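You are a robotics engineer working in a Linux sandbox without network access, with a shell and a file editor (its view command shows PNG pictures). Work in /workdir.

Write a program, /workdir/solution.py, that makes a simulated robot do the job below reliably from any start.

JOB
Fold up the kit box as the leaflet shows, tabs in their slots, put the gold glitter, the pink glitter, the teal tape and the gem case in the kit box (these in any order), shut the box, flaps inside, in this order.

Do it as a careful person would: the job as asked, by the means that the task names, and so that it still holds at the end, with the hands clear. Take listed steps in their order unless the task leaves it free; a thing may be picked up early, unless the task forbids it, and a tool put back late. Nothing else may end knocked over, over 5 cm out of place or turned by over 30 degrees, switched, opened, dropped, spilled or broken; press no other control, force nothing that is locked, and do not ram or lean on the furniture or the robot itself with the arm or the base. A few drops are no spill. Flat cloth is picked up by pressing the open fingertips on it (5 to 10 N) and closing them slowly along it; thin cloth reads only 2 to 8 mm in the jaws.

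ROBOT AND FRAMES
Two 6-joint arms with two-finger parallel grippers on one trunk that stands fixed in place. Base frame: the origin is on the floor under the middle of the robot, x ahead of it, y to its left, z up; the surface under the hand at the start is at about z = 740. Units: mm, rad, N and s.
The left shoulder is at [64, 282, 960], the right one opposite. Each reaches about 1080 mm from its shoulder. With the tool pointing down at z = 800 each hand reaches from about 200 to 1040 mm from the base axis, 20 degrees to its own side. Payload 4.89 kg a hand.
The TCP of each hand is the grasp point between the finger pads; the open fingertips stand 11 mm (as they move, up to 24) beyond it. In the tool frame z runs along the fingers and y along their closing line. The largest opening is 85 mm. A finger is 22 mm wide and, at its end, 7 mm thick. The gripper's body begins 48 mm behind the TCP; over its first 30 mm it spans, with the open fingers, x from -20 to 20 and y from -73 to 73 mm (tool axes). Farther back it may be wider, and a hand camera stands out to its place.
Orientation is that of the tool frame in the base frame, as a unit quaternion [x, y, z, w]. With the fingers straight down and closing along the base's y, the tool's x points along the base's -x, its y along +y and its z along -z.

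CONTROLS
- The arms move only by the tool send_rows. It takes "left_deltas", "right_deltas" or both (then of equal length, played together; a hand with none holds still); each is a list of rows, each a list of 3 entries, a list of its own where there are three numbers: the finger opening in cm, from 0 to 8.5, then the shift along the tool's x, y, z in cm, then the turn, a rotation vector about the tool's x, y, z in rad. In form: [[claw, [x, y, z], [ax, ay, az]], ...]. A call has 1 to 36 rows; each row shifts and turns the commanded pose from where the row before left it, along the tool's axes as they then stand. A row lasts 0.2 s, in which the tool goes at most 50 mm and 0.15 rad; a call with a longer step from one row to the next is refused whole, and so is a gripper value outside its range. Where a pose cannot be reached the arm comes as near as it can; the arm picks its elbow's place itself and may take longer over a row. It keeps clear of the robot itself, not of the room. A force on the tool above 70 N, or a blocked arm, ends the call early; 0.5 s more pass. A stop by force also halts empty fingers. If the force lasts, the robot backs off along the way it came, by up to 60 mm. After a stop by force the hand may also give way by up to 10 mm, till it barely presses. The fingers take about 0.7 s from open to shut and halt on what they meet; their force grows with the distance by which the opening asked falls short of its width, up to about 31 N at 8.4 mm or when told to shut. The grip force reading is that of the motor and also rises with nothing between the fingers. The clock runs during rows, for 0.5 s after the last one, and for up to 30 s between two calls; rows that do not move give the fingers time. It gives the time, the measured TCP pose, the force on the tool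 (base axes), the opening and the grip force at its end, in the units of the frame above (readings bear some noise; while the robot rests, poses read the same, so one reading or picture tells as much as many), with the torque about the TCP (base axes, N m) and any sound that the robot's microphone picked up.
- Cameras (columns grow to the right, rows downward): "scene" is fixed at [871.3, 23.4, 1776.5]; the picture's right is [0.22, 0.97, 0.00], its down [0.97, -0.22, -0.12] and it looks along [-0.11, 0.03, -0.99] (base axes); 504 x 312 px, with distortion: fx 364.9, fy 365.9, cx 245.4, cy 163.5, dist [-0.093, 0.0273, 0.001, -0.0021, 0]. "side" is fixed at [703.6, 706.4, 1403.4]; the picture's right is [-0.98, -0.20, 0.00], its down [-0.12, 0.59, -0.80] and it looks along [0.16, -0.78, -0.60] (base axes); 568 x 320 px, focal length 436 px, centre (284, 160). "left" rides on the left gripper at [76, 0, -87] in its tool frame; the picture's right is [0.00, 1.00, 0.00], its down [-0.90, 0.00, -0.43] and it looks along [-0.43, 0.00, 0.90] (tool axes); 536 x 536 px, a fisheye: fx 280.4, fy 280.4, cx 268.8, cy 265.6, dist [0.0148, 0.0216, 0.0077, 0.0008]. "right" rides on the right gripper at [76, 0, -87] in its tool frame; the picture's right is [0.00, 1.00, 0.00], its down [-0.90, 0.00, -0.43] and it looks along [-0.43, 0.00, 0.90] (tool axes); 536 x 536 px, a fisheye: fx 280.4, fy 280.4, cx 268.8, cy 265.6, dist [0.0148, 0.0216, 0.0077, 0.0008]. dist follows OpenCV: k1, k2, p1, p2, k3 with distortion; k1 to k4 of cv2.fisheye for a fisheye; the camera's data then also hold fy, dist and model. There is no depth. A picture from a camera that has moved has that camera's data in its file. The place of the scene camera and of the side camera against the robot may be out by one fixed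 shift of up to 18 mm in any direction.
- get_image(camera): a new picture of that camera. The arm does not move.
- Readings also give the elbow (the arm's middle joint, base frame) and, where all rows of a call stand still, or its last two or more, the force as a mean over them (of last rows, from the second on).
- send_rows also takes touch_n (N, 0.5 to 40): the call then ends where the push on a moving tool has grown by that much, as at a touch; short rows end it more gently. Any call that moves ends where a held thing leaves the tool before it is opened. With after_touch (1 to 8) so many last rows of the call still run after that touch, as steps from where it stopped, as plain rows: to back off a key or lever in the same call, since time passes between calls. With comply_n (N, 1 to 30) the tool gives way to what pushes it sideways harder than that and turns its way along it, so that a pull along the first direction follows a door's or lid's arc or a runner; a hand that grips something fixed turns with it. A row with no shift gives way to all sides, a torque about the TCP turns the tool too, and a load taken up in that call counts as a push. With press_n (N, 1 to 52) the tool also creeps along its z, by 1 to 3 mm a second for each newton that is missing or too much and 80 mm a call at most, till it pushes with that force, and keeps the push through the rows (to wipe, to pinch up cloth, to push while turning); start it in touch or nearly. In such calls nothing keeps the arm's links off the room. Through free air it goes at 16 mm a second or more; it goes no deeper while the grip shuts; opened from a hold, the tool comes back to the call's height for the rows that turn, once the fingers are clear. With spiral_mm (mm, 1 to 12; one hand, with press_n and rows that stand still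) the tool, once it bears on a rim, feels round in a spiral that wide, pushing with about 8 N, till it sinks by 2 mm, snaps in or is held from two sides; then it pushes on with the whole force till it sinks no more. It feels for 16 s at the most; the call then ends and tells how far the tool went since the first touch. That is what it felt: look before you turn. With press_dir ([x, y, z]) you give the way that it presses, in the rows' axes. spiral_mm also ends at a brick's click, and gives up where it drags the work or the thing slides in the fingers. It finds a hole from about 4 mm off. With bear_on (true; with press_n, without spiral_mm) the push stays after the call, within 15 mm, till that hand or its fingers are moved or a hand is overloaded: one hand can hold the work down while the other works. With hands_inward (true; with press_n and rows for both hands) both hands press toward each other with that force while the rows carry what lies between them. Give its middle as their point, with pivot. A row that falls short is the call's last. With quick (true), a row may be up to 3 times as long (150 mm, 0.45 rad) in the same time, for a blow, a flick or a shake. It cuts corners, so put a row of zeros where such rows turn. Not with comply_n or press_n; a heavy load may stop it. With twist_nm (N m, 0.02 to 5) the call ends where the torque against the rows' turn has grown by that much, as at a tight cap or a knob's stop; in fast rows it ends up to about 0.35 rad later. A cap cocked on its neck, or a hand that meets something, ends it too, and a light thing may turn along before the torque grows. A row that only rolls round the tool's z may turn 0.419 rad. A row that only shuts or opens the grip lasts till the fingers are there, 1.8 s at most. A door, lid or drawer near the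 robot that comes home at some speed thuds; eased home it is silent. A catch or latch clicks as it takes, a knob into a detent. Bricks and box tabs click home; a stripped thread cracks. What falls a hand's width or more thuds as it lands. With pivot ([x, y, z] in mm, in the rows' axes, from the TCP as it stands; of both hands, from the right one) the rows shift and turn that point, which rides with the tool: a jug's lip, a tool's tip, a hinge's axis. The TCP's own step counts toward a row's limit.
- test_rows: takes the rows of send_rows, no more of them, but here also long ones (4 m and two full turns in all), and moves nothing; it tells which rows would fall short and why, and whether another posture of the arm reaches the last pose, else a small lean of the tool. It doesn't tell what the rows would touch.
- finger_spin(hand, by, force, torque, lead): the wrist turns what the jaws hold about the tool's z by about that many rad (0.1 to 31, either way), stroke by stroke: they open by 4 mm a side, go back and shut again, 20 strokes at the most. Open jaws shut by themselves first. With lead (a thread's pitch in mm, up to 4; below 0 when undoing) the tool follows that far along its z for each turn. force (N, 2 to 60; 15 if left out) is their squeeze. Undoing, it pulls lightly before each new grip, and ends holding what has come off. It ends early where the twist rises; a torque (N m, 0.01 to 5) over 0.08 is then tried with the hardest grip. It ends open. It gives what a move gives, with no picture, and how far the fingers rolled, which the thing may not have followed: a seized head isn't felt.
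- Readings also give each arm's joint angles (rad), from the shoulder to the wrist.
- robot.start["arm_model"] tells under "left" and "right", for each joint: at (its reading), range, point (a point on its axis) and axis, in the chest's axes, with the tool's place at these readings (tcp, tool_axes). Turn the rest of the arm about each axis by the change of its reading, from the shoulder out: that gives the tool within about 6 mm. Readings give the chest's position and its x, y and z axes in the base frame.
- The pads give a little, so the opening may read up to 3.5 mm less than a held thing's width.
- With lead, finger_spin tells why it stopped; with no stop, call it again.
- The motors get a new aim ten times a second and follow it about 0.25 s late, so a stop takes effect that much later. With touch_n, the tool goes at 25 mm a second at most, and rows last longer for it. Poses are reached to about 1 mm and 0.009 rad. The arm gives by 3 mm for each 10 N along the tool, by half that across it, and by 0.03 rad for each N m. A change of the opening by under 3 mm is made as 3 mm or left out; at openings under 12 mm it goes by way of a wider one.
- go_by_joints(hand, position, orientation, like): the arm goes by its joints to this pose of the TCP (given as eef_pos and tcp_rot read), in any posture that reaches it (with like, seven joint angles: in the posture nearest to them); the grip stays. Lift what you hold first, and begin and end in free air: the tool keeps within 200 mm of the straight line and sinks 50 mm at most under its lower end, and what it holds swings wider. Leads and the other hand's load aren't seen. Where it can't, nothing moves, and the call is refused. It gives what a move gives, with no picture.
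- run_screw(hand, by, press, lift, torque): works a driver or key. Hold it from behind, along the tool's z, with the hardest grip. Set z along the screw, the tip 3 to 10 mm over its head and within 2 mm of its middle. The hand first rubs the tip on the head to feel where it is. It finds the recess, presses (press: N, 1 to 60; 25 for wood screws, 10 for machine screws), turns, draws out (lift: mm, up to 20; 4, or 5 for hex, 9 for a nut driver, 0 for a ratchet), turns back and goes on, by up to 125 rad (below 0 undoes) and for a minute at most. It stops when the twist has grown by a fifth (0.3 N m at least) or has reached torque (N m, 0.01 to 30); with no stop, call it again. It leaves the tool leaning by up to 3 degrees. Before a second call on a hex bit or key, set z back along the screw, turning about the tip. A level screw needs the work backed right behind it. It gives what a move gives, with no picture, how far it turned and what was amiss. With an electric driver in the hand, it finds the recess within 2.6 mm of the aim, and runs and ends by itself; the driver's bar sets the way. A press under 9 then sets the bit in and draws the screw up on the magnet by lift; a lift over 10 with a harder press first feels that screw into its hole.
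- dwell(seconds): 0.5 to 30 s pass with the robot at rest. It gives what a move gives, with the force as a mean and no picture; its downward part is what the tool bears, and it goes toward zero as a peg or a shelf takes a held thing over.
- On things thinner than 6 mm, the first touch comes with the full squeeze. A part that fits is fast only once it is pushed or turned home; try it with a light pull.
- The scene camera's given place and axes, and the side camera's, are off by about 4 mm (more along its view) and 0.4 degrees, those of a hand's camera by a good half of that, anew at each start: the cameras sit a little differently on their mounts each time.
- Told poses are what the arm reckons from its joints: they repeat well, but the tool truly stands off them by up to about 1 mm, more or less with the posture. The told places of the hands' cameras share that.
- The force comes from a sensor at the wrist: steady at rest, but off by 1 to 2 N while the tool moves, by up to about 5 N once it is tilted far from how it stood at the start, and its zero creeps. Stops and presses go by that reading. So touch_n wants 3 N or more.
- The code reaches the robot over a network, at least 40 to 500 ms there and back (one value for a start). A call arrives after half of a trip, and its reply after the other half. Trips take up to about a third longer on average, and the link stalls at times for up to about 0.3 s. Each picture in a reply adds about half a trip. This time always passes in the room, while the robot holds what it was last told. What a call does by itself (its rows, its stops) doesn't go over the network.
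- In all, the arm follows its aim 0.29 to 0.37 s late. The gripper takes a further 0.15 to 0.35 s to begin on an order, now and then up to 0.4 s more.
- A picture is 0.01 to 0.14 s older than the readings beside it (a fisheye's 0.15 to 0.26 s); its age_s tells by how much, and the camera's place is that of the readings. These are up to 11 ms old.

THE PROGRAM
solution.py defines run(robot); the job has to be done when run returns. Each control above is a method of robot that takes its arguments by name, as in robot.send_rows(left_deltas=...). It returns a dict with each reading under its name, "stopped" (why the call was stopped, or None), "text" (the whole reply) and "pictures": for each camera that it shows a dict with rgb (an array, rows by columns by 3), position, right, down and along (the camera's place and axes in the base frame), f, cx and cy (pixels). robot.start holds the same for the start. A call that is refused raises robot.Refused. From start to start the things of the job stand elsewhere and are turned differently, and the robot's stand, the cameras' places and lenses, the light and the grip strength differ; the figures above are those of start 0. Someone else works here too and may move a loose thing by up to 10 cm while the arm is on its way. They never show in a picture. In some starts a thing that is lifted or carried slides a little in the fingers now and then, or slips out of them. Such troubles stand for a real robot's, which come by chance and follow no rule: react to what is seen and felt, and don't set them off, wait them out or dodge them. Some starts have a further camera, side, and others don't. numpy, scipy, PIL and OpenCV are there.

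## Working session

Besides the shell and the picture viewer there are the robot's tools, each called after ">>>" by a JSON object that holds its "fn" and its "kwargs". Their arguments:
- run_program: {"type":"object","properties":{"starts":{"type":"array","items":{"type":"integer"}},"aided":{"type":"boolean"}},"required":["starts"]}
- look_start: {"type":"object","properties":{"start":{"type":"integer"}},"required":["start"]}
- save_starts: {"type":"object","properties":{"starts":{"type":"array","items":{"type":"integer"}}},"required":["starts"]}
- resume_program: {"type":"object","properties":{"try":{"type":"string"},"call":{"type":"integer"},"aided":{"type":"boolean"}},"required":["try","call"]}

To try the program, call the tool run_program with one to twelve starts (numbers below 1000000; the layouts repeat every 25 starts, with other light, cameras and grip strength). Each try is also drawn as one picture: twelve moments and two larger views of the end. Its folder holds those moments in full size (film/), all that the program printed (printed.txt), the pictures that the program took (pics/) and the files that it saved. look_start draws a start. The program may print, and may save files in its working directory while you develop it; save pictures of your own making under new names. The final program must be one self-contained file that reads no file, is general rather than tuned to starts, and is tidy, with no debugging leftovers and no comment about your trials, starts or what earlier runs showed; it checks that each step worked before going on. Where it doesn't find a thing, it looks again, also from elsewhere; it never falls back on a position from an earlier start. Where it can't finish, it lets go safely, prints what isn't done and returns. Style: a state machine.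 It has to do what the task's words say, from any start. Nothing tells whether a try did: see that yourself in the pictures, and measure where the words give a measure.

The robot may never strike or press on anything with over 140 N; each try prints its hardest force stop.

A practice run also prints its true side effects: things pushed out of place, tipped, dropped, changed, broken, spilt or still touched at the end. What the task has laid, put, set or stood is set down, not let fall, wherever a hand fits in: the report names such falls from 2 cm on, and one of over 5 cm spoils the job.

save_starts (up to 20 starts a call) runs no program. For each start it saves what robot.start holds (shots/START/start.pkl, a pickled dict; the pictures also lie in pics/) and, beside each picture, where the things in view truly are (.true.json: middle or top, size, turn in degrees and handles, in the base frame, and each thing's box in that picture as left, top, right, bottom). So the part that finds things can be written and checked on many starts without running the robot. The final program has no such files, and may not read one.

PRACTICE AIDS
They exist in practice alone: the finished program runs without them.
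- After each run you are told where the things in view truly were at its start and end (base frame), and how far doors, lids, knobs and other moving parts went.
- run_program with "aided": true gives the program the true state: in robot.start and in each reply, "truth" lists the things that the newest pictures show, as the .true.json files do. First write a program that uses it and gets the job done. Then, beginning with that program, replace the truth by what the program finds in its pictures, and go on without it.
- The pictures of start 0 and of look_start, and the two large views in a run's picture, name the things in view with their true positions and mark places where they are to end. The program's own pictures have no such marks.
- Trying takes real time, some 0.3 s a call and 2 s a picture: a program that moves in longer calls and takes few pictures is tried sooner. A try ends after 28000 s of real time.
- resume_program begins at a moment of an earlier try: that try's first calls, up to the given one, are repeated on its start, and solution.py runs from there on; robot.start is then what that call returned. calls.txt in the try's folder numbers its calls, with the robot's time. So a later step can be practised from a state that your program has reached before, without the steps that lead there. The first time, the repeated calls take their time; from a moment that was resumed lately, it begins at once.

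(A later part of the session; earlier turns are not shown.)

```bash
cd /workdir; sed -n 1,330p src/e_job.py
```

```text
# ----------------------------------------------------------------------------------------- the job

Grasp = namedtuple("Grasp", "hand pose lean radius edge")


class Job:
    """The states of the job. Each checks by the last look whether its step is done; if not, it
    does the step and looks again. It returns the name of the next state."""

    def __init__(self, robot):
        self.arms = Arms(robot)
        self.eyes = Eyes()
        self.box = self.front = self.rear = self.board = self.grasp = None
        self.work_x, self.roomy_x = 745, 820
        self.folds = dict.fromkeys(PANELS, 0.0)
        self.doubtful = []
        self.packed = []

    # -- looking

    def picture(self, camera):
        return self.eyes.corrected(camera, self.arms.picture(camera))

    def park_pose(self, hand, back=0):
        return BASE.tool([self.work_x - 90 - back, 340 * HANDS[hand], 215])

    def park(self, back):
        self.arms.move({hand: [self.park_pose(hand, back)] for hand in HANDS}, rest=2)

    def hover(self, higher):
        """Takes both hands over the box and returns their pictures."""
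        arms = self.arms
        flat_lid = self.folds["back wall"] < 15
        x, y, _ = self.box.to_base([0, 45 if flat_lid else 20, 0])
        height = (165 if flat_lid else 215) + higher
        arms.move({hand: [arms.nearest(hand, (
            BASE.tool([x - 10 - back, y + side * (110 + back / 2), height])
            for back in range(0, 400, 10)))] for hand, side in HANDS.items()}, rest=2)
        arms.settle(*HANDS)
        return {hand: self.picture(hand) for hand in HANDS}

    def expect(self, angles):
        """Notes where these creases should come to rest; the next look measures them afresh."""
        self.folds.update(angles)
        self.doubtful += angles

    def look(self, felt=None):
        """Finds the box, its folds and what is in it. `felt` is the axis of the base along which
        the fingers have just told the box's place."""
        for higher in 0, 50, 25:
            pictures = self.hover(higher)
            found = self.eyes.find_box(pictures, self.box, self.folds, self.doubtful)
            if found:
                break
            self.park(2 * higher)
            self.box = self.eyes.search_box(self.picture("scene"), self.folds, self.box.side) or self.box
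        else:
            raise Trouble("the box is not in sight")
        seen, self.folds = found
        self.box, self.doubtful = self.eyes.without_bias(seen, self.box, felt), []
        if self.folds["back wall"] > 15 and self.folds["lid"] < 45:
            self.packed = self.eyes.contents(pictures, self.box)

    def find_thing(self, picture, name, middle=(850, 0), reach=600):
        spot = self.eyes.find_thing(picture, name, middle, reach, BOARD)
        if spot and self.board:
            across, along, _ = self.board.from_base([*spot.place, TABLE])
            if abs(across) > 28 or abs(along) > 150:
                return self.eyes.find_thing(picture, name, middle, reach, 0.0)
        return spot

    def locate(self, name):
        """Where a thing stands. If no camera shows it, the hands move aside and look again."""
        for back in None, 0, 120:
            if back is not None:
                self.park(back)
            for camera in ("scene", *HANDS):
                spot = self.find_thing(self.picture(camera), name)
                if spot:
                    return spot
        raise Trouble(f"the {name} is not in sight")

    def tip(self, hand):
        return self.box.from_base(self.arms.tip(hand))

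    def push(self, hand):
        return self.arms.force(hand) @ self.box.axes

    # -- holding and moving the box

    def pin(self, hand, x, y, force, lean, other):
        """One hand presses the card on the table while the other goes to the pose `other`."""
        camera = EY if hand == self.rear else -EY
        contact = 3 + FINGER * sin(lean)
        self.arms.move({hand: [self.box.tool([x, y, 70], camera, lean)], other_hand(hand): [other]})
        self.arms.lower({hand: [self.box.tool([x, y, contact + 3], camera, lean)]})
        self.arms.press(force, hand)

    def pinch_pose(self, box, height=25, width=0):
        return box.tool([0, -63, height])._replace(width=width)

    def pinch_front_wall(self, other):
        arms = self.arms
        arms.move({self.front: [self.pinch_pose(self.box, 70, 34)], self.rear: [other]})
        arms.lower({self.front: [self.pinch_pose(self.box, 25, 34)]})
        arms.pinch(self.front, 6, 13, "the front wall")

    def carry(self, goal):
        """Slides the box by its pinched front wall."""
        path = [self.pinch_pose(step, 25.5) for step in self.box.steps_to(goal)]
        self.arms.move({self.front: path + [self.pinch_pose(goal)]}, speed=70, carrying=True)
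        self.box = goal

    def release_front_wall(self):
        """Lets go, and presses the tabs home again: every pinch eases them a little."""
        arms, front = self.arms, self.front
        x, y, _ = self.tip(front)
        arms.grip(34, front)
        arms.rise(64, front)
        arms.move({front: [self.box.tool([x, y + 3, 63])]}, rest=3)
        arms.lower({front: [self.box.tool([x, y + 3, 58])]})
        arms.press(45, front)
        arms.wait(2)
        arms.rise(80, front)

    def work_place(self, x=None):
        """Where both hands reach all of the box: lengthwise across the robot's front."""
        side = self.box.side
        return Frame(x or self.work_x, -105 * side, 90 * side, side)

    def packing_place(self):
        """The open lid points at the robot."""
        return Frame(self.work_x, 0, 180, self.box.side)

    def astray(self, goal):
        return (np.hypot(goal.x - self.box.x, goal.y - self.box.y) > 15
                or abs(wrap(goal.heading - self.box.heading)) > 5)

    def bring(self, goal):
        """Slides the box to the goal unless it is there."""
        if self.astray(goal):
            self.pinch_front_wall(self.park_pose(self.rear))
            self.carry(goal)
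            self.release_front_wall()

    def let_go(self):
        """Puts back what is held, opens what is pinched and draws the hands back; the hand that
        holds the box down goes last."""
        arms, grasp = self.arms, self.grasp
        for hand in HANDS:
            arms.aim[hand] = arms.measured(hand)
        self.grasp = None
        if grasp and arms.opening(grasp.hand) > 12:
            arms.rise(85, grasp.hand, along_tool=True)
            arms.move({grasp.hand: [backed(grasp, 70, 0), backed(grasp, 20, 0)]}, speed=120)
            arms.move({grasp.hand: [backed(grasp, -4, 0)]}, touch_n=4, rest=0)
        for hand in sorted(HANDS, key=lambda hand: arms.force(hand)[2]):
            if arms.opening(hand) > arms.aim[hand].width + 1.2:
                arms.grip(min(85, arms.opening(hand) + 20), hand)
            arms.rise(215 if self.folds["flap"] > 40 else 120, hand, along_tool=True)

    # -- folding

    def edge_pose(self, hinge, outward, camera, radius, height):
        """The flat side of the shut fingers stands `radius` outside the crease."""
        return self.box.tool(np.array([*hinge, height]) + outward * (radius + FINGER + 1), camera)

    def lift_edge(self, hand, hinge, outward, length, camera, top):
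        """Breaks a crease by pushing on the panel's edge and taking it up by friction.
        The box's frame is moved to where the edge was felt."""
        arms = self.arms

        def at(radius, height):
            return self.edge_pose(hinge, outward, camera, radius, height)

        arms.move({hand: [at(length + 9, 70)]})
        arms.lower({hand: [at(length + 9, 6)]})
        arms.settle(hand)
        free = self.push(hand)
        on_table = arms.move({hand: [at(length + 9, -4)]}, speed=8, rest=0, touch_n=3)
        level = self.tip(hand)[2] - 0.6 if on_table else 0.2
        radius = length - 4
        arms.move({hand: [at(length + 9, level), at(radius, level)]}, speed=25)
        for _ in range(6):
            load = (self.push(hand) - free) @ outward
            if load > 15.5:
                break
            radius -= min(5, (17 - load) / 1.7)
            arms.move({hand: [at(radius, level)]}, speed=25)
        else:
            raise Trouble("the panel's edge was not felt")
        felt = (self.tip(hand)[:2] - hinge) @ outward[:2] - FINGER - 1
        arc = [at(radius - length * (1 - cos(angle)) - 2.5 * min(1, angle / 25),
                  level + 0.6 + (length - (length - radius) / 4) * sin(angle))
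               for angle in np.linspace(0, top, 7)[1:]]
        arms.move({hand: arc}, speed=25)
        lifted = (self.push(hand) - free) @ outward > 4
        arms.move({hand: [at(length + 9, length * sin(top)), at(length + 9, level + 2)]}, speed=100)
        if not lifted:
            raise Trouble("the panel slid off the fingers")
        self.box = self.box.moved(*(outward[:2] * (felt - length)))

    def fold_panel(self, hand, name, along, length, camera, bend, seconds, rest):
        """Lifts a panel and bends it past upright, so that it springs back to the angle `rest`."""
        arms, outward = self.arms, PANELS[name].outward
        hinge = np.array(PANELS[name].hinge) + np.abs(outward[1::-1]) * along
        if self.folds[name] < 20:
            self.lift_edge(hand, hinge, outward, length, camera, 32)
        else:
            arms.move({hand: [self.edge_pose(hinge, outward, camera, length + 9, 70)]})
            arms.lower({hand: [self.edge_pose(hinge, outward, camera, length + 9, 3)]})

        def at(angle):
            if angle < 90:
                overlap = np.interp(angle, [11, 45, 90], [length * sin(11) - 1, 10, 10.5])
                radius = length * cos(angle) - np.interp(angle, [30, 60], [4, 0])
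                height = length * sin(angle) - overlap
            else:
                radius = (length - 12) * cos(angle)
                height = 1.5 + (length - 12) * sin(angle) - 1.5 * cos(angle)
            return self.edge_pose(hinge, outward, camera, radius + 1.5 * sin(angle) - 1, height)

        self.expect({name: rest})
        arms.move({hand: [at(a) for a in np.linspace(11, bend, int(bend / 9) + 1)]}, speed=45)
        arms.wait(seconds)
        arms.move({hand: [at(a) for a in np.linspace(bend, 70, 6)[1:]]}, speed=100, rest=0)
        arms.move({hand: [arms.shifted(hand, self.box.axes @ (15 * outward + 60 * EZ))]})

    def ear_pose(self, end, row, angle, lean, gap=0.0, height=18):
        """The shut fingers stand against the outside of an ear; row is -1 in front, 1 at the back."""
        along = np.array([-end * sin(angle), row * cos(angle), 0])
        normal = np.array([end * cos(angle), row * sin(angle), 0])
        corner = np.clip(3 * normal, -1, 1) * [FINGER, 8, 0]
        tip = [end * 86.5, row * 63.2, height] + 42 * along + (1.5 + gap) * normal + corner
        return self.box.tool(tip, lean=lean, toward=row * EY)

    def fold_ear(self, hand, end, row, bend, lean):
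        arms = self.arms
        arms.move({hand: [self.ear_pose(end, row, 0, lean, 26, 75)]})
        arms.lower({hand: [self.ear_pose(end, row, 0, lean, 26)]})
        self.expect({paired("front ear" if row < 0 else "back ear", end): 88})
        arms.move({hand: [self.ear_pose(end, row, a, lean) for a in np.linspace(0, bend, 16)]},
                  speed=50)
        arms.wait(8)
        arms.move({hand: [self.ear_pose(end, row, a, lean) for a in np.linspace(bend, 65, 6)[1:]]},
                  speed=100, rest=0)
        arms.rise(80, hand)

    def astride_pose(self, outer, inner):
        """The open fingertips are at these (y, z), one outside the front wall and one inside."""
        (y, z), (dy, dz) = np.add(outer, inner) / 2, np.subtract(inner, outer)
        return self.box.tool([52, y, z], -EX, np.degrees(np.arctan2(dz, dy)), -EY, np.hypot(dy, dz))

    def raise_flat_wall(self):
        """Breaks the inner wall's crease, then pushes it up and over with the inner finger."""
        arms, front = self.arms, self.front
        self.lift_edge(front, (0, -120), -EY, 50.5, -EY, 50)
        self.box = self.box.moved(dy=-1)
        sweep = [(-66.5 - radius * cos(angle), min(72, radius * sin(angle) - 12))
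                 for angle, radius in zip(range(10, 90, 10), (99, 96, 94, 93, 92, 92, 92, 92))]
        self.expect({"front wall": 45})
        self.folds.update({"wall top": 15, "inner wall": 70})
        arms.move({front: [self.box.tool([0, y - FINGER, z], -EY) for y, z in sweep + [(-52.5, 72)]]},
                  speed=45)
        arms.move({front: [self.box.tool([0, -155, 72], -EY)]}, speed=100, rest=0)
        way = [(-160, 72)] + [on_inner_wall(angles) for angles in (
            (33, 1, 33), (48, 3, 39), (62, 5, 45), (76, 7, 52), (86, 9, 58), (90, 11, 72))]
        poses = [self.astride_pose((y - 50, z), (y, z)) for y, z in way]
        arms.move({front: poses[:1]})
        arms.move({front: poses}, speed=50)

    def raise_sprung_wall(self):
        """The outer finger stands the front wall up, then the inner one comes down on the inner wall."""
        arms, front = self.arms, self.front
        self.expect({"front wall": 45})
        arms.move({front: [self.astride_pose((-122, 90), (-39, 102))]}, rest=2)
        arms.move({front: [self.astride_pose(outer, inner) for outer, inner in (
            ((-122, 16), (-39, 28)), ((-103, 24), (-21, 42)), ((-89, 37), (-10, 66)),
            ((-69, 43), (3, 86)))]}, speed=50)
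        for inner in (-12, 86), (-28, 82), (-28, 64):
            arms.move({front: [self.astride_pose((-69, 43), inner)]}, speed=40, rest=2)

    def roll_inner_wall(self):
        """Rolls the inner wall down behind the front wall, till both are pinched. The fingertip
        keeps to one spot of the card, since it would jam rather than slide."""
        for angles in (12, 90), (13, 106), (15, 120), (27, 120), (38, 120), (48, 120), (57, 120):
            y, z = on_inner_wall((90, *angles))
            self.arms.move({self.front: [self.astride_pose((-70, z), (y, z))]}, speed=25, rest=2)
        self.arms.pinch(self.front, 6, 13, "the doubled front wall")

    def unfolded(self, kind, least):
        return [end for end in (NEAR, FAR) if self.folds[paired(kind, end)] < least]

    # -- the states

    def survey(self):
        """Finds the flat blank and the things, and chooses where to work."""
        for back in 100, 200, 0:
            self.park(back)
            scene = self.arms.picture("scene")
            rough = self.eyes.search_box(scene, self.folds, 1)
            if rough:
                break
        else:
            raise Trouble("the blank is not in sight")
        side = 1 if sin(rough.heading) > 0 else -1
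        self.box = Frame(rough.x, rough.y, rough.heading, side)
        self.front, self.rear = ("right", "left") if side == 1 else ("left", "right")
        self.look()
        self.eyes.align_scene(rough, self.box)
        places = np.array([self.locate(name).place for name in THINGS])
        along = np.linalg.svd(places - places.mean(0))[2][0]
        self.board = Frame(*places.mean(0), np.degrees(np.arctan2(along[1], along[0])))
        self.work_x = min(745, places[:, 0].min() - 205)
        self.roomy_x = min(820, places[:, 0].min() - 178)
        return "lay_blank"

    def blank_place(self):
        """For the near side the blank lies farther off, so that there is table under the fingers."""
        return self.work_place(self.roomy_x if NEAR in self.unfolded("side", 70) else self.work_x)

    def lay_blank(self):
        """Both hands take the blank lightly between its ends and slide it to the work place."""
        arms, goal = self.arms, self.blank_place()
        ends = {self.front: (-170.5 - 7, -1), self.rear: (282 + 7, 1)}
        lean = 20 if abs(cos(self.box.heading)) > cos(45) else 0
        farther = self.front if cos(self.box.heading) < 0 else self.rear
        level = {}
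```

```bash
cd /workdir; sed -n 331,660p src/e_job.py; cat dev/sum.sh dev/lg.sh dev/faults/roll.py
```

```text
        def at(box, hand, gap, height):
            """Where the blank points at the robot, the hands lean for reach and for room."""
            y, outward = ends[hand]
            toward, corner = (-outward * EY, 7) if hand == farther else (EX, FINGER)
            return box.tool([0, y + outward * gap, height + corner * sin(lean)], -EX, lean, toward)

        arms.move({hand: [at(self.box, hand, 10, 70)] for hand in ends})
        arms.lower({hand: [at(self.box, hand, 10, 6)] for hand in ends})
        arms.settle(*ends)
        for hand in ends:
            on_table = arms.move({hand: [at(self.box, hand, 10, -3)]}, speed=8, rest=0, touch_n=3)
            above = arms.measured(hand).position - at(self.box, hand, 10, 0).position
            level[hand] = above[2] if on_table else 0.3
        arms.move({hand: [at(self.box, hand, 10, level[hand]), at(self.box, hand, -2, level[hand])]
                   for hand in ends}, speed=25)
        arms.move({hand: [at(step, hand, -2, level[hand]) for step in self.box.steps_to(goal)]
                   for hand in ends}, speed=60)
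        arms.move({hand: [at(goal, hand, 8, level[hand] + 1), at(goal, hand, 8, 70)] for hand in ends},
                  speed=100)
        self.box = goal
        self.look(felt=1)
        return "fold_sides"

    def fold_sides(self):
        if self.astray(self.blank_place()):
            return "lay_blank"
        if not self.unfolded("side", 70):
            return "fold_front_ears"
        end = self.unfolded("side", 70)[0]
        flat = self.folds[paired("side", end)] == 0
        self.pin(self.rear, -18 * end, 15, 40, 30, self.box.tool([100 * end, -60, 110]))
        self.fold_panel(self.front, paired("side", end), -5, 50, -EX, 152, 14, rest=83)
        self.arms.rise(100, self.rear)
        self.folds.update({paired(kind, end): -12 for kind in ("front ear", "back ear")})
        self.box = self.box.moved(dx=1)
        self.look(felt=0 if flat else None)
        return "fold_sides"

    def fold_front_ears(self):
        if self.astray(self.blank_place()):
            return "lay_blank"
        ends = self.unfolded("front ear", 70)
        if not ends:
            return "fold_front_wall"
        self.pin(self.rear, 0, 45, 25, 30, self.ear_pose(ends[0], -1, 0, 0, 26, 90))
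        for end in ends:
            self.fold_ear(self.front, end, -1, 150, 0)
        self.arms.rise(100, self.rear)
        self.look()
        return "fold_front_ears"

    def fold_front_wall(self):
        """Raises the front wall against the ears, rolls the inner wall over them and presses
        its tabs into the slots."""
        arms, front, rear = self.arms, self.front, self.rear
        if self.folds["front wall"] > 80:
            self.folds.update(dict.fromkeys(LOCKED_BY_TABS, 90))
            return "fold_back_ears"
        if self.folds["front wall"] < 15 and self.astray(self.blank_place()):
            return "lay_blank"
        self.pin(rear, 0, 45, 25, 30, self.box.tool([0, -190, 110], -EY))
        if self.folds["front wall"] < 15:
            self.raise_flat_wall()
        else:
            self.raise_sprung_wall()
        self.roll_inner_wall()

        def over_ridge(y, height):
            return self.box.tool([-62 + FINGER * cos(40), y, height + FINGER * sin(40)], -EX, 40)

        arms.rise(80, rear)
        ridge = self.tip(front)[1] + 4
        arms.move({rear: [over_ridge(30, 85), over_ridge(ridge, 72)]})
        arms.lower({rear: [over_ridge(ridge, 62)]})
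        arms.clicks = 0
        for _ in range(4):
            arms.press(42, rear)
            arms.move({front: [arms.shifted(front, self.box.axes @ [0, -3, 0])]}, speed=15)
            arms.grip(13, front)
            arms.wait(0.5)
            if arms.clicks >= 2:
                break
            arms.press(12, rear)
            arms.grip(0, front)
        arms.rise(85, rear)
        if arms.clicks < 2:
            self.pin(rear, 0, 45, 25, 30, arms.aim[front])
            raise Trouble("the tabs did not click into their slots")
        self.folds.update(dict.fromkeys(LOCKED_BY_TABS, 90))
        arms.move({rear: [self.box.tool([0, 150, 120])]})
        self.release_front_wall()
        self.look()
        return "fold_front_wall"

    def fold_back_ears(self):
        ends = self.unfolded("back ear", 76)
        if not ends:
            return "fold_wings"
        self.pinch_front_wall(self.box.tool([60, 170, 110]))
        self.carry(self.work_place())
        for end in reversed(ends):
            self.fold_ear(self.rear, end, 1, 155, 15)
        self.release_front_wall()
        self.look()
        return "fold_back_ears"

    def fold_wings(self):
        """The wings are set a little past upright, so that they find their own way into the box."""
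        if not self.unfolded("wing", 80):
            return "fold_flap"
        end = self.unfolded("wing", 80)[-1]
        self.bring(self.work_place(self.roomy_x if end == NEAR else self.work_x))
        self.pin(self.front, 0, 160, 40, 20, self.box.tool([130 * end, 235, 110]))
        self.fold_panel(self.rear, paired("wing", end), 198, 43.5, -EX, 160, 10, rest=94)
        self.arms.rise(110, self.front)
        self.look()
        return "fold_wings"

    def fold_flap(self):
        """The flap is creased only lightly: its spring is what keeps the lid shut."""
        if self.folds["flap"] > 40:
            return "raise_back_wall"
        self.bring(self.work_place(np.clip(self.box.x, self.work_x, self.roomy_x)))
        self.pin(self.front, 0, 160, 40, 20, self.box.tool([0, 303, 100], EY))
        self.fold_panel(self.rear, "flap", 0, 42.4, EY, 115, 0.5, rest=60)
        self.arms.rise(110, self.front)
        self.look()
        return "fold_flap"

    def raise_back_wall(self):
        """Raises the back wall against its ears, then turns the open lid out of the arms' way."""
        if self.folds["back wall"] > 28:
            return "pack"
        arms, rear = self.arms, self.rear

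        def by_wing(angle, width=0, above=0):
            tip = [-81, 66.5 + 125 * cos(angle) - (17 + above) * sin(angle),
                   1.5 + 125 * sin(angle) + (17 + above) * cos(angle)]
            return self.box.tool(tip, EY, 20 - angle)._replace(width=width)

        def behind_lid(angle):
            return self.box.tool([0, 77.5 + 174.5 * cos(angle), max(3, 174 * sin(angle) - 22)], EY)

        self.pinch_front_wall(self.box.tool([-40, 220, 150], EY))
        self.carry(self.work_place())
        if self.folds["back wall"] < 12:
            arms.move({rear: [by_wing(0, 30, 45)]})
            arms.lower({rear: [by_wing(0, 30)]})
            arms.pinch(rear, 1, 8, "the wing")
            arms.move({rear: [by_wing(a) for a in (10, 20, 30, 40, 30, 20)]}, speed=60)
            arms.grip(30, rear)
        self.expect({"back wall": 40, "lid": 4})
        arms.rise(140, rear)
        arms.move({rear: [self.box.tool([0, 280, 140], EY), self.box.tool([0, 280, 50], EY)]})
        arms.lower({rear: [self.box.tool([0, 280, 12], EY)]})
        arms.move({rear: [behind_lid(a) for a in np.linspace(12, 95, 10)]}, speed=60)
        arms.wait(5)
        arms.move({rear: [behind_lid(a) for a in np.linspace(85, 35, 6)]
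                   + [self.box.tool([0, 270, 130], EY)]}, speed=100, rest=0)
        arms.move({rear: [self.park_pose(rear)]})
        self.carry(self.packing_place())
        self.release_front_wall()
        arms.rise(215, self.front)
        self.look()
        return "raise_back_wall"

    def choose_grasp(self, thing, spot, hands=tuple(HANDS)):
        """The grasp within reach that leans least and comes most squarely at the board."""
        length, width, _ = thing.size
        inward = self.board.axes[:, 0] * -np.sign(self.board.axes[0, 0])
        first, step = (self.board.heading, 10) if length == width else (spot.heading, 90)
        choices = []
        for turn in range(0, 360, step):
            back = np.array([sin(first + turn), -cos(first + turn), 0])
            askew = np.degrees(np.arccos(np.clip(back @ inward, -1, 1)))
            span, depth = (width, length) if turn % 180 else (length, width)
            for lean in range(10, 58, 2) if back[0] < 0.3 else ():
                height = 2 + FINGER * sin(lean)
                beyond = (14 - height) * sin(lean) / cos(lean)
                tip = np.array([*spot.place, spot.support + height]) - beyond * back
                pose = BASE.tool(tip, back, lean, width=span)
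                choices += [(lean + 0.7 * askew + self.arms.stretch(hand, pose) / 1000,
                             Grasp(hand, pose, lean, depth / 2, (depth / 2 - beyond, -height)))
                            for hand in hands
                            if self.arms.stretch(hand, pose) < self.arms.MAX_STRETCH - 8]
        if not choices:
            raise Trouble("a thing lies out of reach")
        return min(choices, key=lambda choice: choice[0])[1]

    def place_pose(self, thing, grasp, above):
        """The hand stands more upright in the box than at the grasp, so the thing comes down on its
        far edge and then tips flat."""
        if thing.place[0] == 0:
            back = EY
        else:
            back = EX * np.sign(self.box.axes[1, 0]) * HANDS[grasp.hand]
        lean = max(0, grasp.lean - 28)
        tilt, (ahead, up) = grasp.lean - lean, grasp.edge
        ahead, up = ahead * cos(tilt) + up * sin(tilt), up * cos(tilt) - ahead * sin(tilt)
        tip = np.array([*thing.place, 3 - up + above]) - (grasp.radius - ahead) * back
        return self.box.tool(tip, back, lean, width=grasp.pose.width)

    def pack(self):
        """Puts the next thing in the box."""
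        arms = self.arms
        name = next((name for name in THINGS if name not in self.packed), None)
        if name is None:
            return "shut_lid"
        if self.astray(self.packing_place()):
            self.bring(self.packing_place())
            arms.rise(215, self.front)
            self.look()
        thing, spot = THINGS[name], self.locate(name)
        grasp = self.choose_grasp(thing, spot)
        hand = grasp.hand
        over = arms.nearest(hand, (backed(grasp, back, 70, 140 - back) for back in range(0, 150, 10)))
        arms.move({hand: [over], other_hand(hand): [self.park_pose(other_hand(hand))]}, rest=2)
        spot = self.find_thing(self.picture(hand), name, spot.place, 140)
        if spot is None:
            raise Trouble(f"the {name} is no longer where it was")
        grasp = self.choose_grasp(thing, spot, [hand])
        wide = grasp.pose.width + 18
        arms.move({hand: [backed(grasp, 70, wide), backed(grasp, 30, wide)]})
        arms.settle(hand)
        arms.lower({hand: [backed(grasp, 0, wide)]})
        arms.pinch(hand, 14, wide - 6, f"the {name}")
        self.grasp, held = grasp, arms.opening(hand)

        def placing(above):
            return self.place_pose(thing, grasp, above)._replace(width=0)

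        arms.move({hand: [backed(grasp, 60, 0), placing(66)]}, speed=120, carrying=True)
        arms.move({hand: [placing(-8)]}, touch_n=4, carrying=True, rest=0)
        if arms.aim[hand].position[2] > placing(26).position[2]:
            raise Trouble(f"the {name} met something on its way into the box")
        self.grasp = None
        arms.grip(held + 10, hand)
        arms.rise(215, hand)
        self.look()
        return "pack"

    def shut_lid(self):
        """The rear hand brings the lid down, the front hand pushes the flap in behind the wall."""
        arms, front, rear = self.arms, self.front, self.rear
        if self.folds["back wall"] + self.folds["lid"] > 170:
            return "done"
        self.bring(self.work_place())
        box, wide = self.box, 80

        def corner_at(y, z, lean=15):
            """The leading corners of the front hand's fingers are at (y, z)."""
            return box.tool([0, y - FINGER * cos(lean), z - FINGER * sin(lean)], -EY, lean, width=40)

        def finger_at(y, z):
            """The rear hand's leading fingertip is at (y, z)."""
            reach = wide / 2 + 7
            return box.tool([0, y + reach * cos(42), z - reach * sin(42)], -EX, 42, EY, wide)

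        def on_back(angle):
            return finger_at(66.5 + 155 * cos(angle) + 1.5 * sin(angle),
                             1.5 + 155 * sin(angle) - 1.5 * cos(angle))

        def on_lid(angle, radius):
            return finger_at(66.5 - radius * sin(angle) + 1.5 * cos(angle),
                             51.5 + radius * cos(angle) + 1.5 * sin(angle))

        def clamp(angle):
            """One finger is on the lid, the other behind the back wall."""
            lean = np.degrees(np.arccos((1.8 * cos(angle) - 10.5 * sin(angle) - 1.5) / wide)) - angle
            return box.tool([0, 68.3 - wide / 2 * cos(lean), 41 + wide / 2 * sin(lean)],
                            -EX, lean, EY, wide)

        arms.move({front: [corner_at(-70, 100, 45), corner_at(-47.4, 74, 45)],
                   rear: [finger_at(250, 150), on_back(30)]})
        arms.settle(front, rear)
        arms.press(12, front)
        arms.move({rear: [on_back(a) for a in (45, 60, 75, 88)]
                   + [on_lid(10, 100), on_lid(25, 95), on_lid(40, 90), clamp(54)]}, speed=55)
        arms.move({front: [arms.shifted(front, 9 * EZ)]})
        arms.move({front: [arms.shifted(front, box.axes @ [0, -60, 5])]})
        arms.settle(front)
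        arms.move({rear: [clamp(62)]}, speed=30)
        arms.move({front: [corner_at(-105, 105), corner_at(-78, 112)]})
        arms.move({front: [corner_at(y, z) for y, z in ((-68, 96), (-62, 88), (-56, 83), (-48, 80))]},
                  speed=30)
        arms.move({rear: [clamp(66), clamp(70), clamp(76)],
                   front: [corner_at(-48, 73), corner_at(-48, 67), corner_at(-52, 62)]}, speed=20)
        arms.move({front: [corner_at(-90, 70)]}, speed=50)
        arms.move({rear: [clamp(82), clamp(91)]}, speed=20)
        arms.wait(15)
        arms.move({rear: [arms.shifted(rear, box.axes @ [0, 10, 70])]}, speed=80)
        self.expect({"back wall": 88, "lid": 92, "flap": 88})
        self.look()
        return "shut_lid"


def backed(grasp, height, width, lift=0):
    """The grasp's pose, drawn back along the fingers to this height and lifted straight up."""
    position, rotation, _ = grasp.pose
    return Pose(position - rotation.apply(EZ) * height / cos(grasp.lean) + lift * EZ, rotation, width)


def run(robot):
    job = Job(robot)
    state, troubles, visits = "survey", 0, Counter()
    shaken = False
    while state != "done" and troubles < 10 and visits[state] < (14 if state == "pack" else 8):
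        visits[state] += 1
        try:
            if shaken:
                job.let_go()
                if state != "survey":
                    job.look()
            state, shaken = getattr(job, state)(), False
        except (Trouble, robot.Refused) as trouble:
            print(f"{state}: {trouble}")
            troubles, shaken = troubles + 1, True
    print("done" if state == "done" else f"not done: {state}")
#!/bin/bash
# sum.sh runprefix : troubles, worst look error, highest forces, end
cd /workdir; date; for d in runs/${1}*; do python3 - $d <<'PY'
import sys,re,numpy as np
d=sys.argv[1]; L=open(d+'/log.txt').read().split('\n'); st=''; top={}; err=[]; o=[]
for l in L:
    if l.startswith('== '): st=l.split()[1]
    if l.startswith('!!') or 'Error' in l or ' STOP' in l or 'thud' in l: o.append(l[:130])
    m=re.search(r'err\((.*?)\)',l)
    if m: err.append([float(x) for x in m.group(1).split(',')])
    if l.startswith('LOOK'):
        v=[float(x) for x in re.search(r'd\((.*?)\)',l).group(1).split(',')]
        if st!='survey' and (max(abs(v[0]),abs(v[1]))>8 or abs(v[2])>3): o.append(f'{st} moved{v}')
    for m in re.finditer(r'f\((.*?)\)',l):
        f=np.linalg.norm([float(x) for x in m.group(1).split(',')]); top[st]=max(top.get(st,0),f)
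print(d[5:],L[-2][:16],'err',np.abs(err).max(0) if err else '','F',{k[-5:]:int(v) for k,v in top.items() if v>(52 if k.startswith('fold') else 20)},*o,sep=' ')
PY
done
#!/bin/bash
# lg.sh run from-regex count [drop-hand]
cd /workdir; d=$(ls -d runs/${1}* | tail -1); awk "/$2/{c=1} c" $d/log.txt | sed 's/^\([0-9]*\) [a-z_<>]*\//\1 /' | sed "s/ ${4:-Q}([^)]*)\(f([^)]*)\)\?\(w[0-9.]*\)\?//; s/ [a-z_]*:\([0-9]*\) / :\1 /" | head -${3:-50} | cut -c1-140

_roll=Job.roll_inner_wall; N=[0]
def roll(s):
    _roll(s); N[0]+=1
    if N[0]<3: raise Trouble('injected')
Job.roll_inner_wall=roll
```

```bash
cd /workdir; ls runs | tail -12; grep -n "TROUBLE" runs/042*/log.txt; echo; d=$(ls -d runs/042_start31*); n=$(grep -n TROUBLE $d/log.txt | head -1 | cut -d: -f1); sed -n "$((n-22)),$((n+22))p" $d/log.txt | cut -c1-170
```

```text
040_start3
041_start3
042_start26
042_start31
042_start35
042_start36
042_start39
042_start41
042_start42
042_start43
042_start44
042_start45
runs/042_start31/log.txt:64:!! TROUBLE fold_sides the panel's edge was not felt
runs/042_start44/log.txt:317:!! TROUBLE pack stopped in row 11 (right hand): the held thing left the tool; the commanded pose is now the measured one
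runs/042_start44/log.txt:328:!! TROUBLE pack something is in the way of the fingers

41 lay_blank/lower:203 L(-0,299,7.1) F(1,-188,5.7) |-2,2,-0
42 lay_blank:999 F(0,-188,-1.3) |-2,2,-0 TOUCH
43 lay_blank:999 L(-0,299,-0.5) |-2,2,-0 TOUCH
44 lay_blank:1002 L(-1,288,-0.4)f(0,4,0) F(-0,-177,-1.1)f(0,-4,0) |-2,1,-0
45 lay_blank:1004 L(-39,288,-0.4)f(1,3,0) F(-40,-177,-1.4)f(1,-4,0) |-41,1,-0
46 lay_blank:1006 L(-39,296,70.2) F(-41,-186,70.0) |-42,1,-0
47 look/hover:695 L(-11,155,165.5) F(-10,-65,164.6) |-2,1,0
LOOK d(-0,-0,0) m0.56 err(1.6,-1.1,0.1)
== fold_sides after call 49 t=112
50 fold_sides/pin:754 L(-17,15,69.7) F(99,-60,109.9) |-2,1,-0
51 pin/lower:203 L(-17,15,11.3) |-2,1,-0
52 pin/press:224 L(-17,16,7.2)f(-10,5,39) |-1,1,-0
53 fold_panel/lift_edge:835 L(-17,16,7.2)f(-10,5,41) F(157,-5,70.5) |-1,1,-0
54 lift_edge/lower:203 L(-17,15,7.2)f(-9,4,41) F(157,-5,6.2) |-1,1,-0
55 fold_panel/lift_edge:839 L(-16,15,7.2)f(-9,4,40) F(157,-5,-1.8)f(-1,-0,3) |-1,1,-0
56 fold_panel/lift_edge:842 L(-16,15,7.2)f(-9,4,40) F(144,-5,1.3) |-1,1,-0
57 fold_panel/lift_edge:848 L(-16,15,7.2)f(-9,3,40) F(139,-5,1.2)f(1,-1,2) |-1,1,-0
58 fold_panel/lift_edge:848 L(-16,15,7.4)f(-9,4,40) F(134,-6,1.4)f(2,-0,3) |-1,1,-0
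59 fold_panel/lift_edge:848 L(-16,15,7.4)f(-8,4,40) F(129,-5,1.5)f(2,-0,3) |-1,1,-0
60 fold_panel/lift_edge:848 L(-16,15,7.4)f(-8,4,40) F(124,-5,1.3)f(2,-1,3) |-1,1,-0
61 fold_panel/lift_edge:848 L(-16,15,7.4)f(-8,4,40) F(119,-5,1.3)f(2,0,3) |-1,1,-0
62 fold_panel/lift_edge:848 L(-16,15,7.4)f(-8,4,40) F(114,-5,1.2)f(1,0,3) |-1,1,-0
!! TROUBLE fold_sides the panel's edge was not felt
63 let_go/rise:233 L(-16,15,7.4)f(-8,3,40) F(114,-5,119.8) |-1,1,-0
64 let_go/rise:233 L(-17,81,99.6) |-1,3,-0
65 let_go/rise:233 L(-18,93,119.9) |-1,3,-0
66 look/hover:695 L(-11,155,165.1) F(-10,-65,165.1) |-1,3,-0
LOOK d(0,2,-0) m0.56 err(1.1,-1.3,-0.2)
== fold_sides after call 68 t=152
69 fold_sides/pin:754 L(-18,15,69.9) F(100,-59,110.3) |-1,1,0
70 pin/lower:203 L(-18,15,12.1) |-1,1,0
71 pin/press:224 L(-18,14,7.1)f(-10,4,38) |-0,1,0
72 fold_panel/lift_edge:835 L(-18,14,7.1)f(-10,4,40) F(158,-5,70.9) |-0,1,0
73 lift_edge/lower:203 L(-17,14,7.1)f(-10,4,40) F(158,-6,6.4) |-0,1,0
74 fold_panel/lift_edge:839 L(-17,14,7.1)f(-9,3,40) F(158,-5,-1.5) |-0,1,0 TOUCH
75 fold_panel/lift_edge:842 L(-17,14,7.1)f(-9,3,40) F(147,-5,-1.6)f(9,-0,2) |-0,1,0
76 fold_panel/lift_edge:848 L(-17,14,7.1)f(-10,4,41) F(147,-6,-0.3)f(21,1,0) |-0,0,-0
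77 fold_panel/lift_edge:855 L(-18,14,7.0)f(-10,3,40) F(136,-6,29.6)f(17,-1,8) |-0,0,-0 fS=39
78 fold_panel/lift_edge:857 L(-17,14,7.1)f(-10,3,40) F(157,-5,-0.3) |-0,0,-0 fS=15
79 fold_sides/fold_panel:883 L(-16,14,7.0)f(-9,3,40) F(68,-5,25.6)f(9,1,7) |1,0,-0 fFE=-14 fS=142 fBE=-14
80 fold_sides/fold_panel:884 L(-15,14,7.0)f(-8,0,40) F(67,-5,24.5)f(8,0,6) |1,0,-1 fFE=-22 fBE=-22
81 fold_sides/fold_panel:885 L(-15,14,7.1)f(-8,1,40) F(116,-5,37.1) |1,0,-1 fFE=-9 fS=86 fBE=-10
82 fold_sides/fold_panel:886 L(-15,14,7.1)f(-8,0,40) F(131,-5,97.2) |1,0,-1
83 fold_sides/rise:233 L(-15,14,79.1) |1,0,-1
84 fold_sides/rise:233 L(-15,14,99.5) |1,0,-1
```

```bash
cd /workdir; d=$(ls -d runs/042_start44*); n=$(grep -n TROUBLE $d/log.txt | head -1 | cut -d: -f1); sed -n "$((n-16)),$((n+50))p" $d/log.txt | cut -c1-190
```

```text
293 pack/lower:203 L(43,-210,16.7)w60.2 |0,-1,0
294 pinch/grip:210 L(43,-211,13.6)f(1,-0,2)w39.7 |0,-1,0
295 pack:1220 L(46,2,79.4)w39.7 |0,-1,0 teal[46,3,83]t18
296 pack:1221 L(46,2,13.5)w39.7 |-1,-1,0 teal[48,2,17]t10 TOUCH
297 pack/grip:210 L(46,2,15.3)w49.6 |-1,-1,0 teal[49,2,12]t0
298 pack/rise:233 L(46,3,215.6)w49.6 |-1,-1,0
299 look/hover:695 L(110,30,214.9) F(-110,29,214.9) |-1,-1,0
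LOOK d(-0,-2,-0) m0.49 err(-1.2,-0.7,-0.4) gold pink teal
== pack after call 301 t=756
THING gem  m0.86 [-0.6, -3.8] (96, 8.0)
303 pack:1205 L(342,94,214.3) F(-111,-212,156.5)w70.1 |1,-1,0
THING gem  m0.88 [0.8, -2.2] (88, 8.0)
305 pack:1211 F(-109,-211,46.0)w70.1 |1,-1,0
306 pack/lower:203 F(-110,-217,17.1)w70.1 |1,-1,0
307 pinch/grip:210 F(-110,-218,12.9)w50.6 |1,-1,0 gem [-114,-212,17]t0
308 pack:1220 F(-70,-81,70.9)w10.9 |1,-1,0 gem [-93,-115,9]t0 LOST
!! TROUBLE pack stopped in row 11 (right hand): the held thing left the tool; the commanded pose is now the measured one
309 let_go/grip:210 F(-70,-81,71.8)w30.7 |1,-1,0
310 let_go/rise:233 F(-77,-68,214.7)w30.7 |1,-1,0
311 look/hover:695 L(110,31,215.5) F(-110,29,215.3) |1,-1,0
LOOK d(0,1,0) m0.50 err(-1.1,-0.1,-0.1) gold pink teal
== pack after call 313 t=779
THING gem  m0.91 [-0.9, -2.9] (124, 0.0)
315 pack:1205 L(343,93,214.9) F(-95,-116,149.2)w70.7 |0,-1,0
THING gem  m0.90 [0.9, -0.3] (126, 0.0)
317 pack:1211 F(-96,-114,37.8)w67.5 |0,-1,0
318 pack/lower:203 F(-93,-118,10.3)f(-0,-1,2)w67.5 |0,-1,0 TOUCH
!! TROUBLE pack something is in the way of the fingers
319 let_go/rise:233 F(-115,-88,214.9)w67.5 |0,-1,0
320 look/hover:695 L(110,31,215.4) F(-110,29,215.5) |0,-1,0
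LOOK d(0,-0,0) m0.50 err(-1.0,-0.2,-0.1) gold pink teal
== pack after call 322 t=795
THING gem  m0.91 [-0.9, -2.9] (124, 0.0)
324 pack:1205 L(343,93,214.8) F(-95,-115,148.1)w70.4 |0,-1,0
THING gem  m0.90 [0.7, -0.4] (126, 0.0)
326 pack:1211 F(-96,-112,36.5)w67.2 |0,-1,0
327 pack/lower:203 F(-92,-118,9.9)f(-0,-1,4)w67.5 |0,-1,0
328 pinch/grip:210 F(-91,-119,8.1)f(1,-0,9)w49.9 |-1,-3,-1 gold[-1,-25,13]t0 BW=36
329 pack:1220 F(-47,3,76.0)w49.9 |-1,-3,-1 gem [-49,4,77]t10
330 pack:1221 F(-47,2,13.6)f(0,-1,3)w49.9 |-1,-3,-1 gem [-49,4,15]t10 TOUCH
331 pack/grip:210 F(-47,2,15.7)w60.2 |-1,-3,-1 gem [-49,4,12]t0
332 pack/rise:233 F(-47,2,215.3)w60.2 |-1,-3,-1
333 look/hover:695 L(110,30,214.2) F(-110,30,215.1) |-1,-3,-1
LOOK d(0,-1,-1) m0.43 err(-3.0,0.0,-0.0) gem  gold pink teal
== pack after call 335 t=824
== shut_lid after call 335 t=824
336 bring/pinch_front_wall:763 L(343,97,214.7) F(0,-62,70.9)w33.9 |0,-3,0
337 pinch_front_wall/lower:203 F(0,-63,25.9)w33.9 |0,-3,0
338 pinch/grip:210 F(0,-62,25.0)f(-0,-1,2)w9.6 |-0,1,1 gold[-1,-26,13]t0 gem [-49,4,12]t0
339 bring/carry:770 F(-164,-0,25.0)f(1,-1,2)w9.6 |-101,-0,-89 gold[0,-25,13]t0 pink[-2,28,13]t0 teal[49,3,12]t0 gem [-50,4,13]t0
340 release_front_wall/grip:210 F(-0,-64,26.3)f(2,-0,1)w34.6 |1,0,0
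341 release_front_wall/rise:233 F(-0,-64,63.7)w34.6 |1,0,0
342 bring/release_front_wall:779 F(0,-61,63.5) |1,0,0
343 release_front_wall/lower:203 F(0,-60,58.4) |1,0,0
344 release_front_wall/press:224 F(0,-60,52.3)f(-10,-3,43) |1,0,0
345 bring/release_front_wall:782 L(-91,445,215.4) F(1,-60,52.3)f(-9,-1,45) |1,0,0
346 release_front_wall/rise:233 F(0,-60,58.2) |1,0,0
347 release_front_wall/rise:233 F(1,-60,80.2) |1,0,0
348 shut_lid:1261 L(-1,237,45.2)w80.0 F(-0,-55,66.5)f(3,-4,-0)w40.0 |1,0,0
349 shut_lid/press:224 F(0,-55,59.3)f(-1,-3,13)w40.3 |1,0,0
350 shut_lid:1265 L(-0,38,69.1)f(1,2,3)w80.3 F(0,-55,59.4)f(0,-3,11)w40.3 |2,0,0 LID=52 BW=90
351 shut_lid:1267 F(-1,-55,62.6)f(3,-4,-0)w40.0 |2,0,0
352 shut_lid:1268 F(-0,-115,68.2)f(3,-3,-0)w40.0 |1,-2,0
353 shut_lid:1270 L(-0,36,65.0)f(1,2,2)w80.3 |1,-3,0 gold[-1,-26,13]t0 pink[-2,28,13]t0 teal[49,2,12]t0 gem [-50,4,12]t0 LID=59
354 shut_lid:1271 F(-1,-88,109.2)f(2,-1,1)w40.0 |1,-3,0
355 shut_lid:1272 F(-0,-58,77.7)f(3,-4,2)w40.0 |1,0,0 pink[-2,28,13]t0 teal[49,2,12]t0 FL=105 LID=64 BW=87
356 shut_lid:1274 L(0,31,59.9)f(1,3,4)w81.3 F(-0,-62,58.6)f(2,-4,-0)w40.0 |1,1,0 gold[0,-26,13]t0 gem [-50,4,12]t0 LID=73 BW=90
```

```bash
cd /workdir; for d in runs/042*; do echo -n "$(basename $d): "; grep -E "pack:1205|look/hover|pack:1211|fold_|lay_blank" $d/log.txt | grep -oE "(gold|pink|teal|gem )\[[^]]*\]t[0-9.]*" | tr '\n' ' '; echo; done; ls runs/042_start44 runs/042_start44/pics | head -80 | tr '\n' ' '; for d in runs/042*; do grep -E "pack/grip" $d/log.txt | grep -oE "(gold|pink|teal|gem )\[[^]]*\]t[0-9.]*" | tr '\n' ' '; echo; done
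```

```text
042_start26: 
042_start31: 
042_start35: 
042_start36: 
042_start39: 
042_start41: 
042_start42: 
042_start43: 
042_start44: 
042_start45: 
runs/042_start44: calls.txt film film.png log.txt looks.jsonl pics printed.txt solution.py states.jsonl  runs/042_start44/pics: 000_left.json 000_left.png 000_right.json 000_right.png 000_scene.json 000_scene.png 000_side.json 000_side.png 002_scene.json 002_scene.png 004_left.json 004_left.png 005_right.json 005_right.png 007_scene.json 007_scene.png 008_scene.json 008_scene.png 009_scene.json 009_scene.png 010_scene.json 010_scene.png 022_left.json 022_left.png 023_right.json 023_right.png 050_left.json 050_left.png 051_right.json 051_right.png 063_left.json 063_left.png 064_right.json 064_right.png 087_left.json 087_left.png 088_right.json 088_right.png 112_left.json 112_left.png 113_right.json 113_right.png 167_left.json 167_left.png 168_right.json 168_right.png 197_left.json 197_left.png 198_right.json 198_right.png 218_left.json 218_left.png 219_right.json 219_right.png 253_left.json 253_left.png 254_right.json 254_right.png 273_left.json 273_left.png 274_right.json 274_right.png 305_left.json 305_left.png 306_right.json 306_right.png 307_scene.json 307_scene.png gold[-1,-26,13]t0 pink[0,26,13]t0 teal[49,0,12]t0 gem [-54,1,12]t0 
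gold[-1,-28,13]t0 pink[0,26,13]t0 teal[49,1,12]t0 gem [-52,0,12]t0 
gold[-1,-30,13]t0 pink[-2,24,13]t0 teal[46,0,12]t0 gem [-54,0,12]t0 
gold[-4,-25,13]t0 pink[-4,27,13]t0 teal[47,0,12]t0 gem [-55,1,12]t0 
gold[-1,-27,13]t0 pink[-2,27,13]t0 teal[48,0,12]t0 gem [-52,-1,12]t0 
gold[-2,-28,13]t0 pink[-1,29,13]t0 teal[45,1,12]t0 gem [-54,2,12]t0 
gold[-1,-24,13]t0 pink[-1,24,13]t0 teal[50,0,12]t0 gem [-46,0,12]t0 
gold[-1,-29,13]t0 pink[-1,25,13]t0 teal[44,1,12]t0 gem [-49,1,12]t0 
gold[0,-25,13]t0 pink[-1,28,13]t0 teal[49,2,12]t0 gem [-49,4,12]t0 
gold[-1,-26,13]t0 pink[-1,25,13]t0 teal[50,0,12]t0 gem [-46,1,12]t0 
```

```bash
cd /workdir; d=$(ls -d runs/042_start36*); awk '/== lay_blank/{c++} c>=2' $d/log.txt | head -24 | cut -c1-150; grep LOOK $d/log.txt | cut -c1-110
```

```text
== lay_blank after call 43 t=88
44 lay_blank:995 L(0,299,71.4) F(0,-187,70.1) |-0,6,-0
45 lay_blank/lower:203 L(0,299,7.1) F(-1,-187,6.5) |-0,6,-0
46 lay_blank:999 F(-1,-186,-0.5) |-0,6,-0 TOUCH
47 lay_blank:999 L(0,299,-0.2) |-0,6,-0 TOUCH
48 lay_blank:1002 L(-0,288,1.8)f(-1,3,4) F(-0,-176,-0.4) |-0,1,-0
49 lay_blank:1004 L(-51,288,2.1)f(2,0,5) F(-59,-174,1.9)f(2,0,5) |-33,4,1
50 lay_blank:1006 L(-52,298,70.1) F(-60,-184,70.2) |-33,5,1
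51 look/hover:695 L(-11,155,164.3) F(-10,-65,165.5) |23,4,2
LOOK d(23,-3,2) m0.54 err(-0.2,-6.6,0.2)
== fold_sides after call 53 t=108
== lay_blank after call 53 t=108
54 lay_blank:995 L(-0,299,70.2) F(0,-188,69.7) |0,7,-0
55 lay_blank/lower:203 L(-0,299,6.1) F(0,-188,6.3) |0,7,-0
56 lay_blank:999 F(0,-188,-0.3) |0,7,-0 TOUCH
57 lay_blank:999 L(-1,299,-0.2) |0,7,-0 TOUCH
58 lay_blank:1002 L(1,288,2.0)f(-1,2,3) F(-0,-176,-0.3) |0,2,-0
59 lay_blank:1004 L(-9,290,2.1)f(2,-0,5) F(-29,-172,0.1) |-16,5,-1
60 lay_blank:1006 L(-11,301,70.4) F(-30,-182,69.5) |-17,7,-1
61 look/hover:695 L(-10,155,164.8) F(-10,-65,165.1) |6,4,1
LOOK d(6,-1,1) m0.60 err(0.4,-5.4,-0.3)
== fold_sides after call 63 t=126
64 fold_sides/pin:754 L(-17,15,69.4)f(1,2,1) F(100,-60,110.4) |-0,5,0
65 pin/lower:203 L(-18,15,10.9)f(1,2,1) |-0,5,0
LOOK d(-4,6,-0) m0.56 err(1.4,-1.2,-0.3)
LOOK d(-0,0,0) m0.54 err(1.3,-6.0,-0.3)
LOOK d(0,-0,1) m0.58 err(0.3,-6.2,0.0) nS88/87
LOOK d(23,-3,2) m0.54 err(-0.2,-6.6,0.2)
LOOK d(6,-1,1) m0.60 err(0.4,-5.4,-0.3)
LOOK d(0,-1,-0) m0.61 err(-0.8,-5.2,-0.3) fS86/87
LOOK d(1,-0,-0) m0.61 err(-0.3,-5.6,0.1) nFE88/86 fFE86/84
LOOK d(4,-7,0) m0.61 err(0.5,-5.0,0.0) FW90/89
LOOK d(1,-4,0) m0.62 err(0.7,-4.4,0.1) nBE90/90 fBE90/90
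LOOK d(4,-0,0) m0.58 err(0.4,-5.5,-0.1) fW96/95
LOOK d(-3,-6,-0) m0.60 err(0.3,-5.9,0.3) nW94/95
LOOK d(2,-4,-0) m0.58 err(1.1,-5.6,0.1) FL62/61
LOOK d(3,-6,-0) m0.52 err(1.4,-4.9,-0.2) BW40/38 LID4/8
LOOK d(-0,-0,-0) m0.52 err(1.4,-5.2,-0.3) gold
LOOK d(0,-0,-0) m0.51 err(1.6,-5.3,-0.5) gold pink
LOOK d(-0,-0,0) m0.51 err(1.5,-5.6,-0.4) gold pink teal
LOOK d(-0,0,0) m0.49 err(1.4,-5.2,-0.4) gem  gold pink teal
LOOK d(4,-8,-0) m0.52 err(-0.7,-4.9,-0.1) BW88/88 LID92/93 FL88/87 gem  gold pink teal
```

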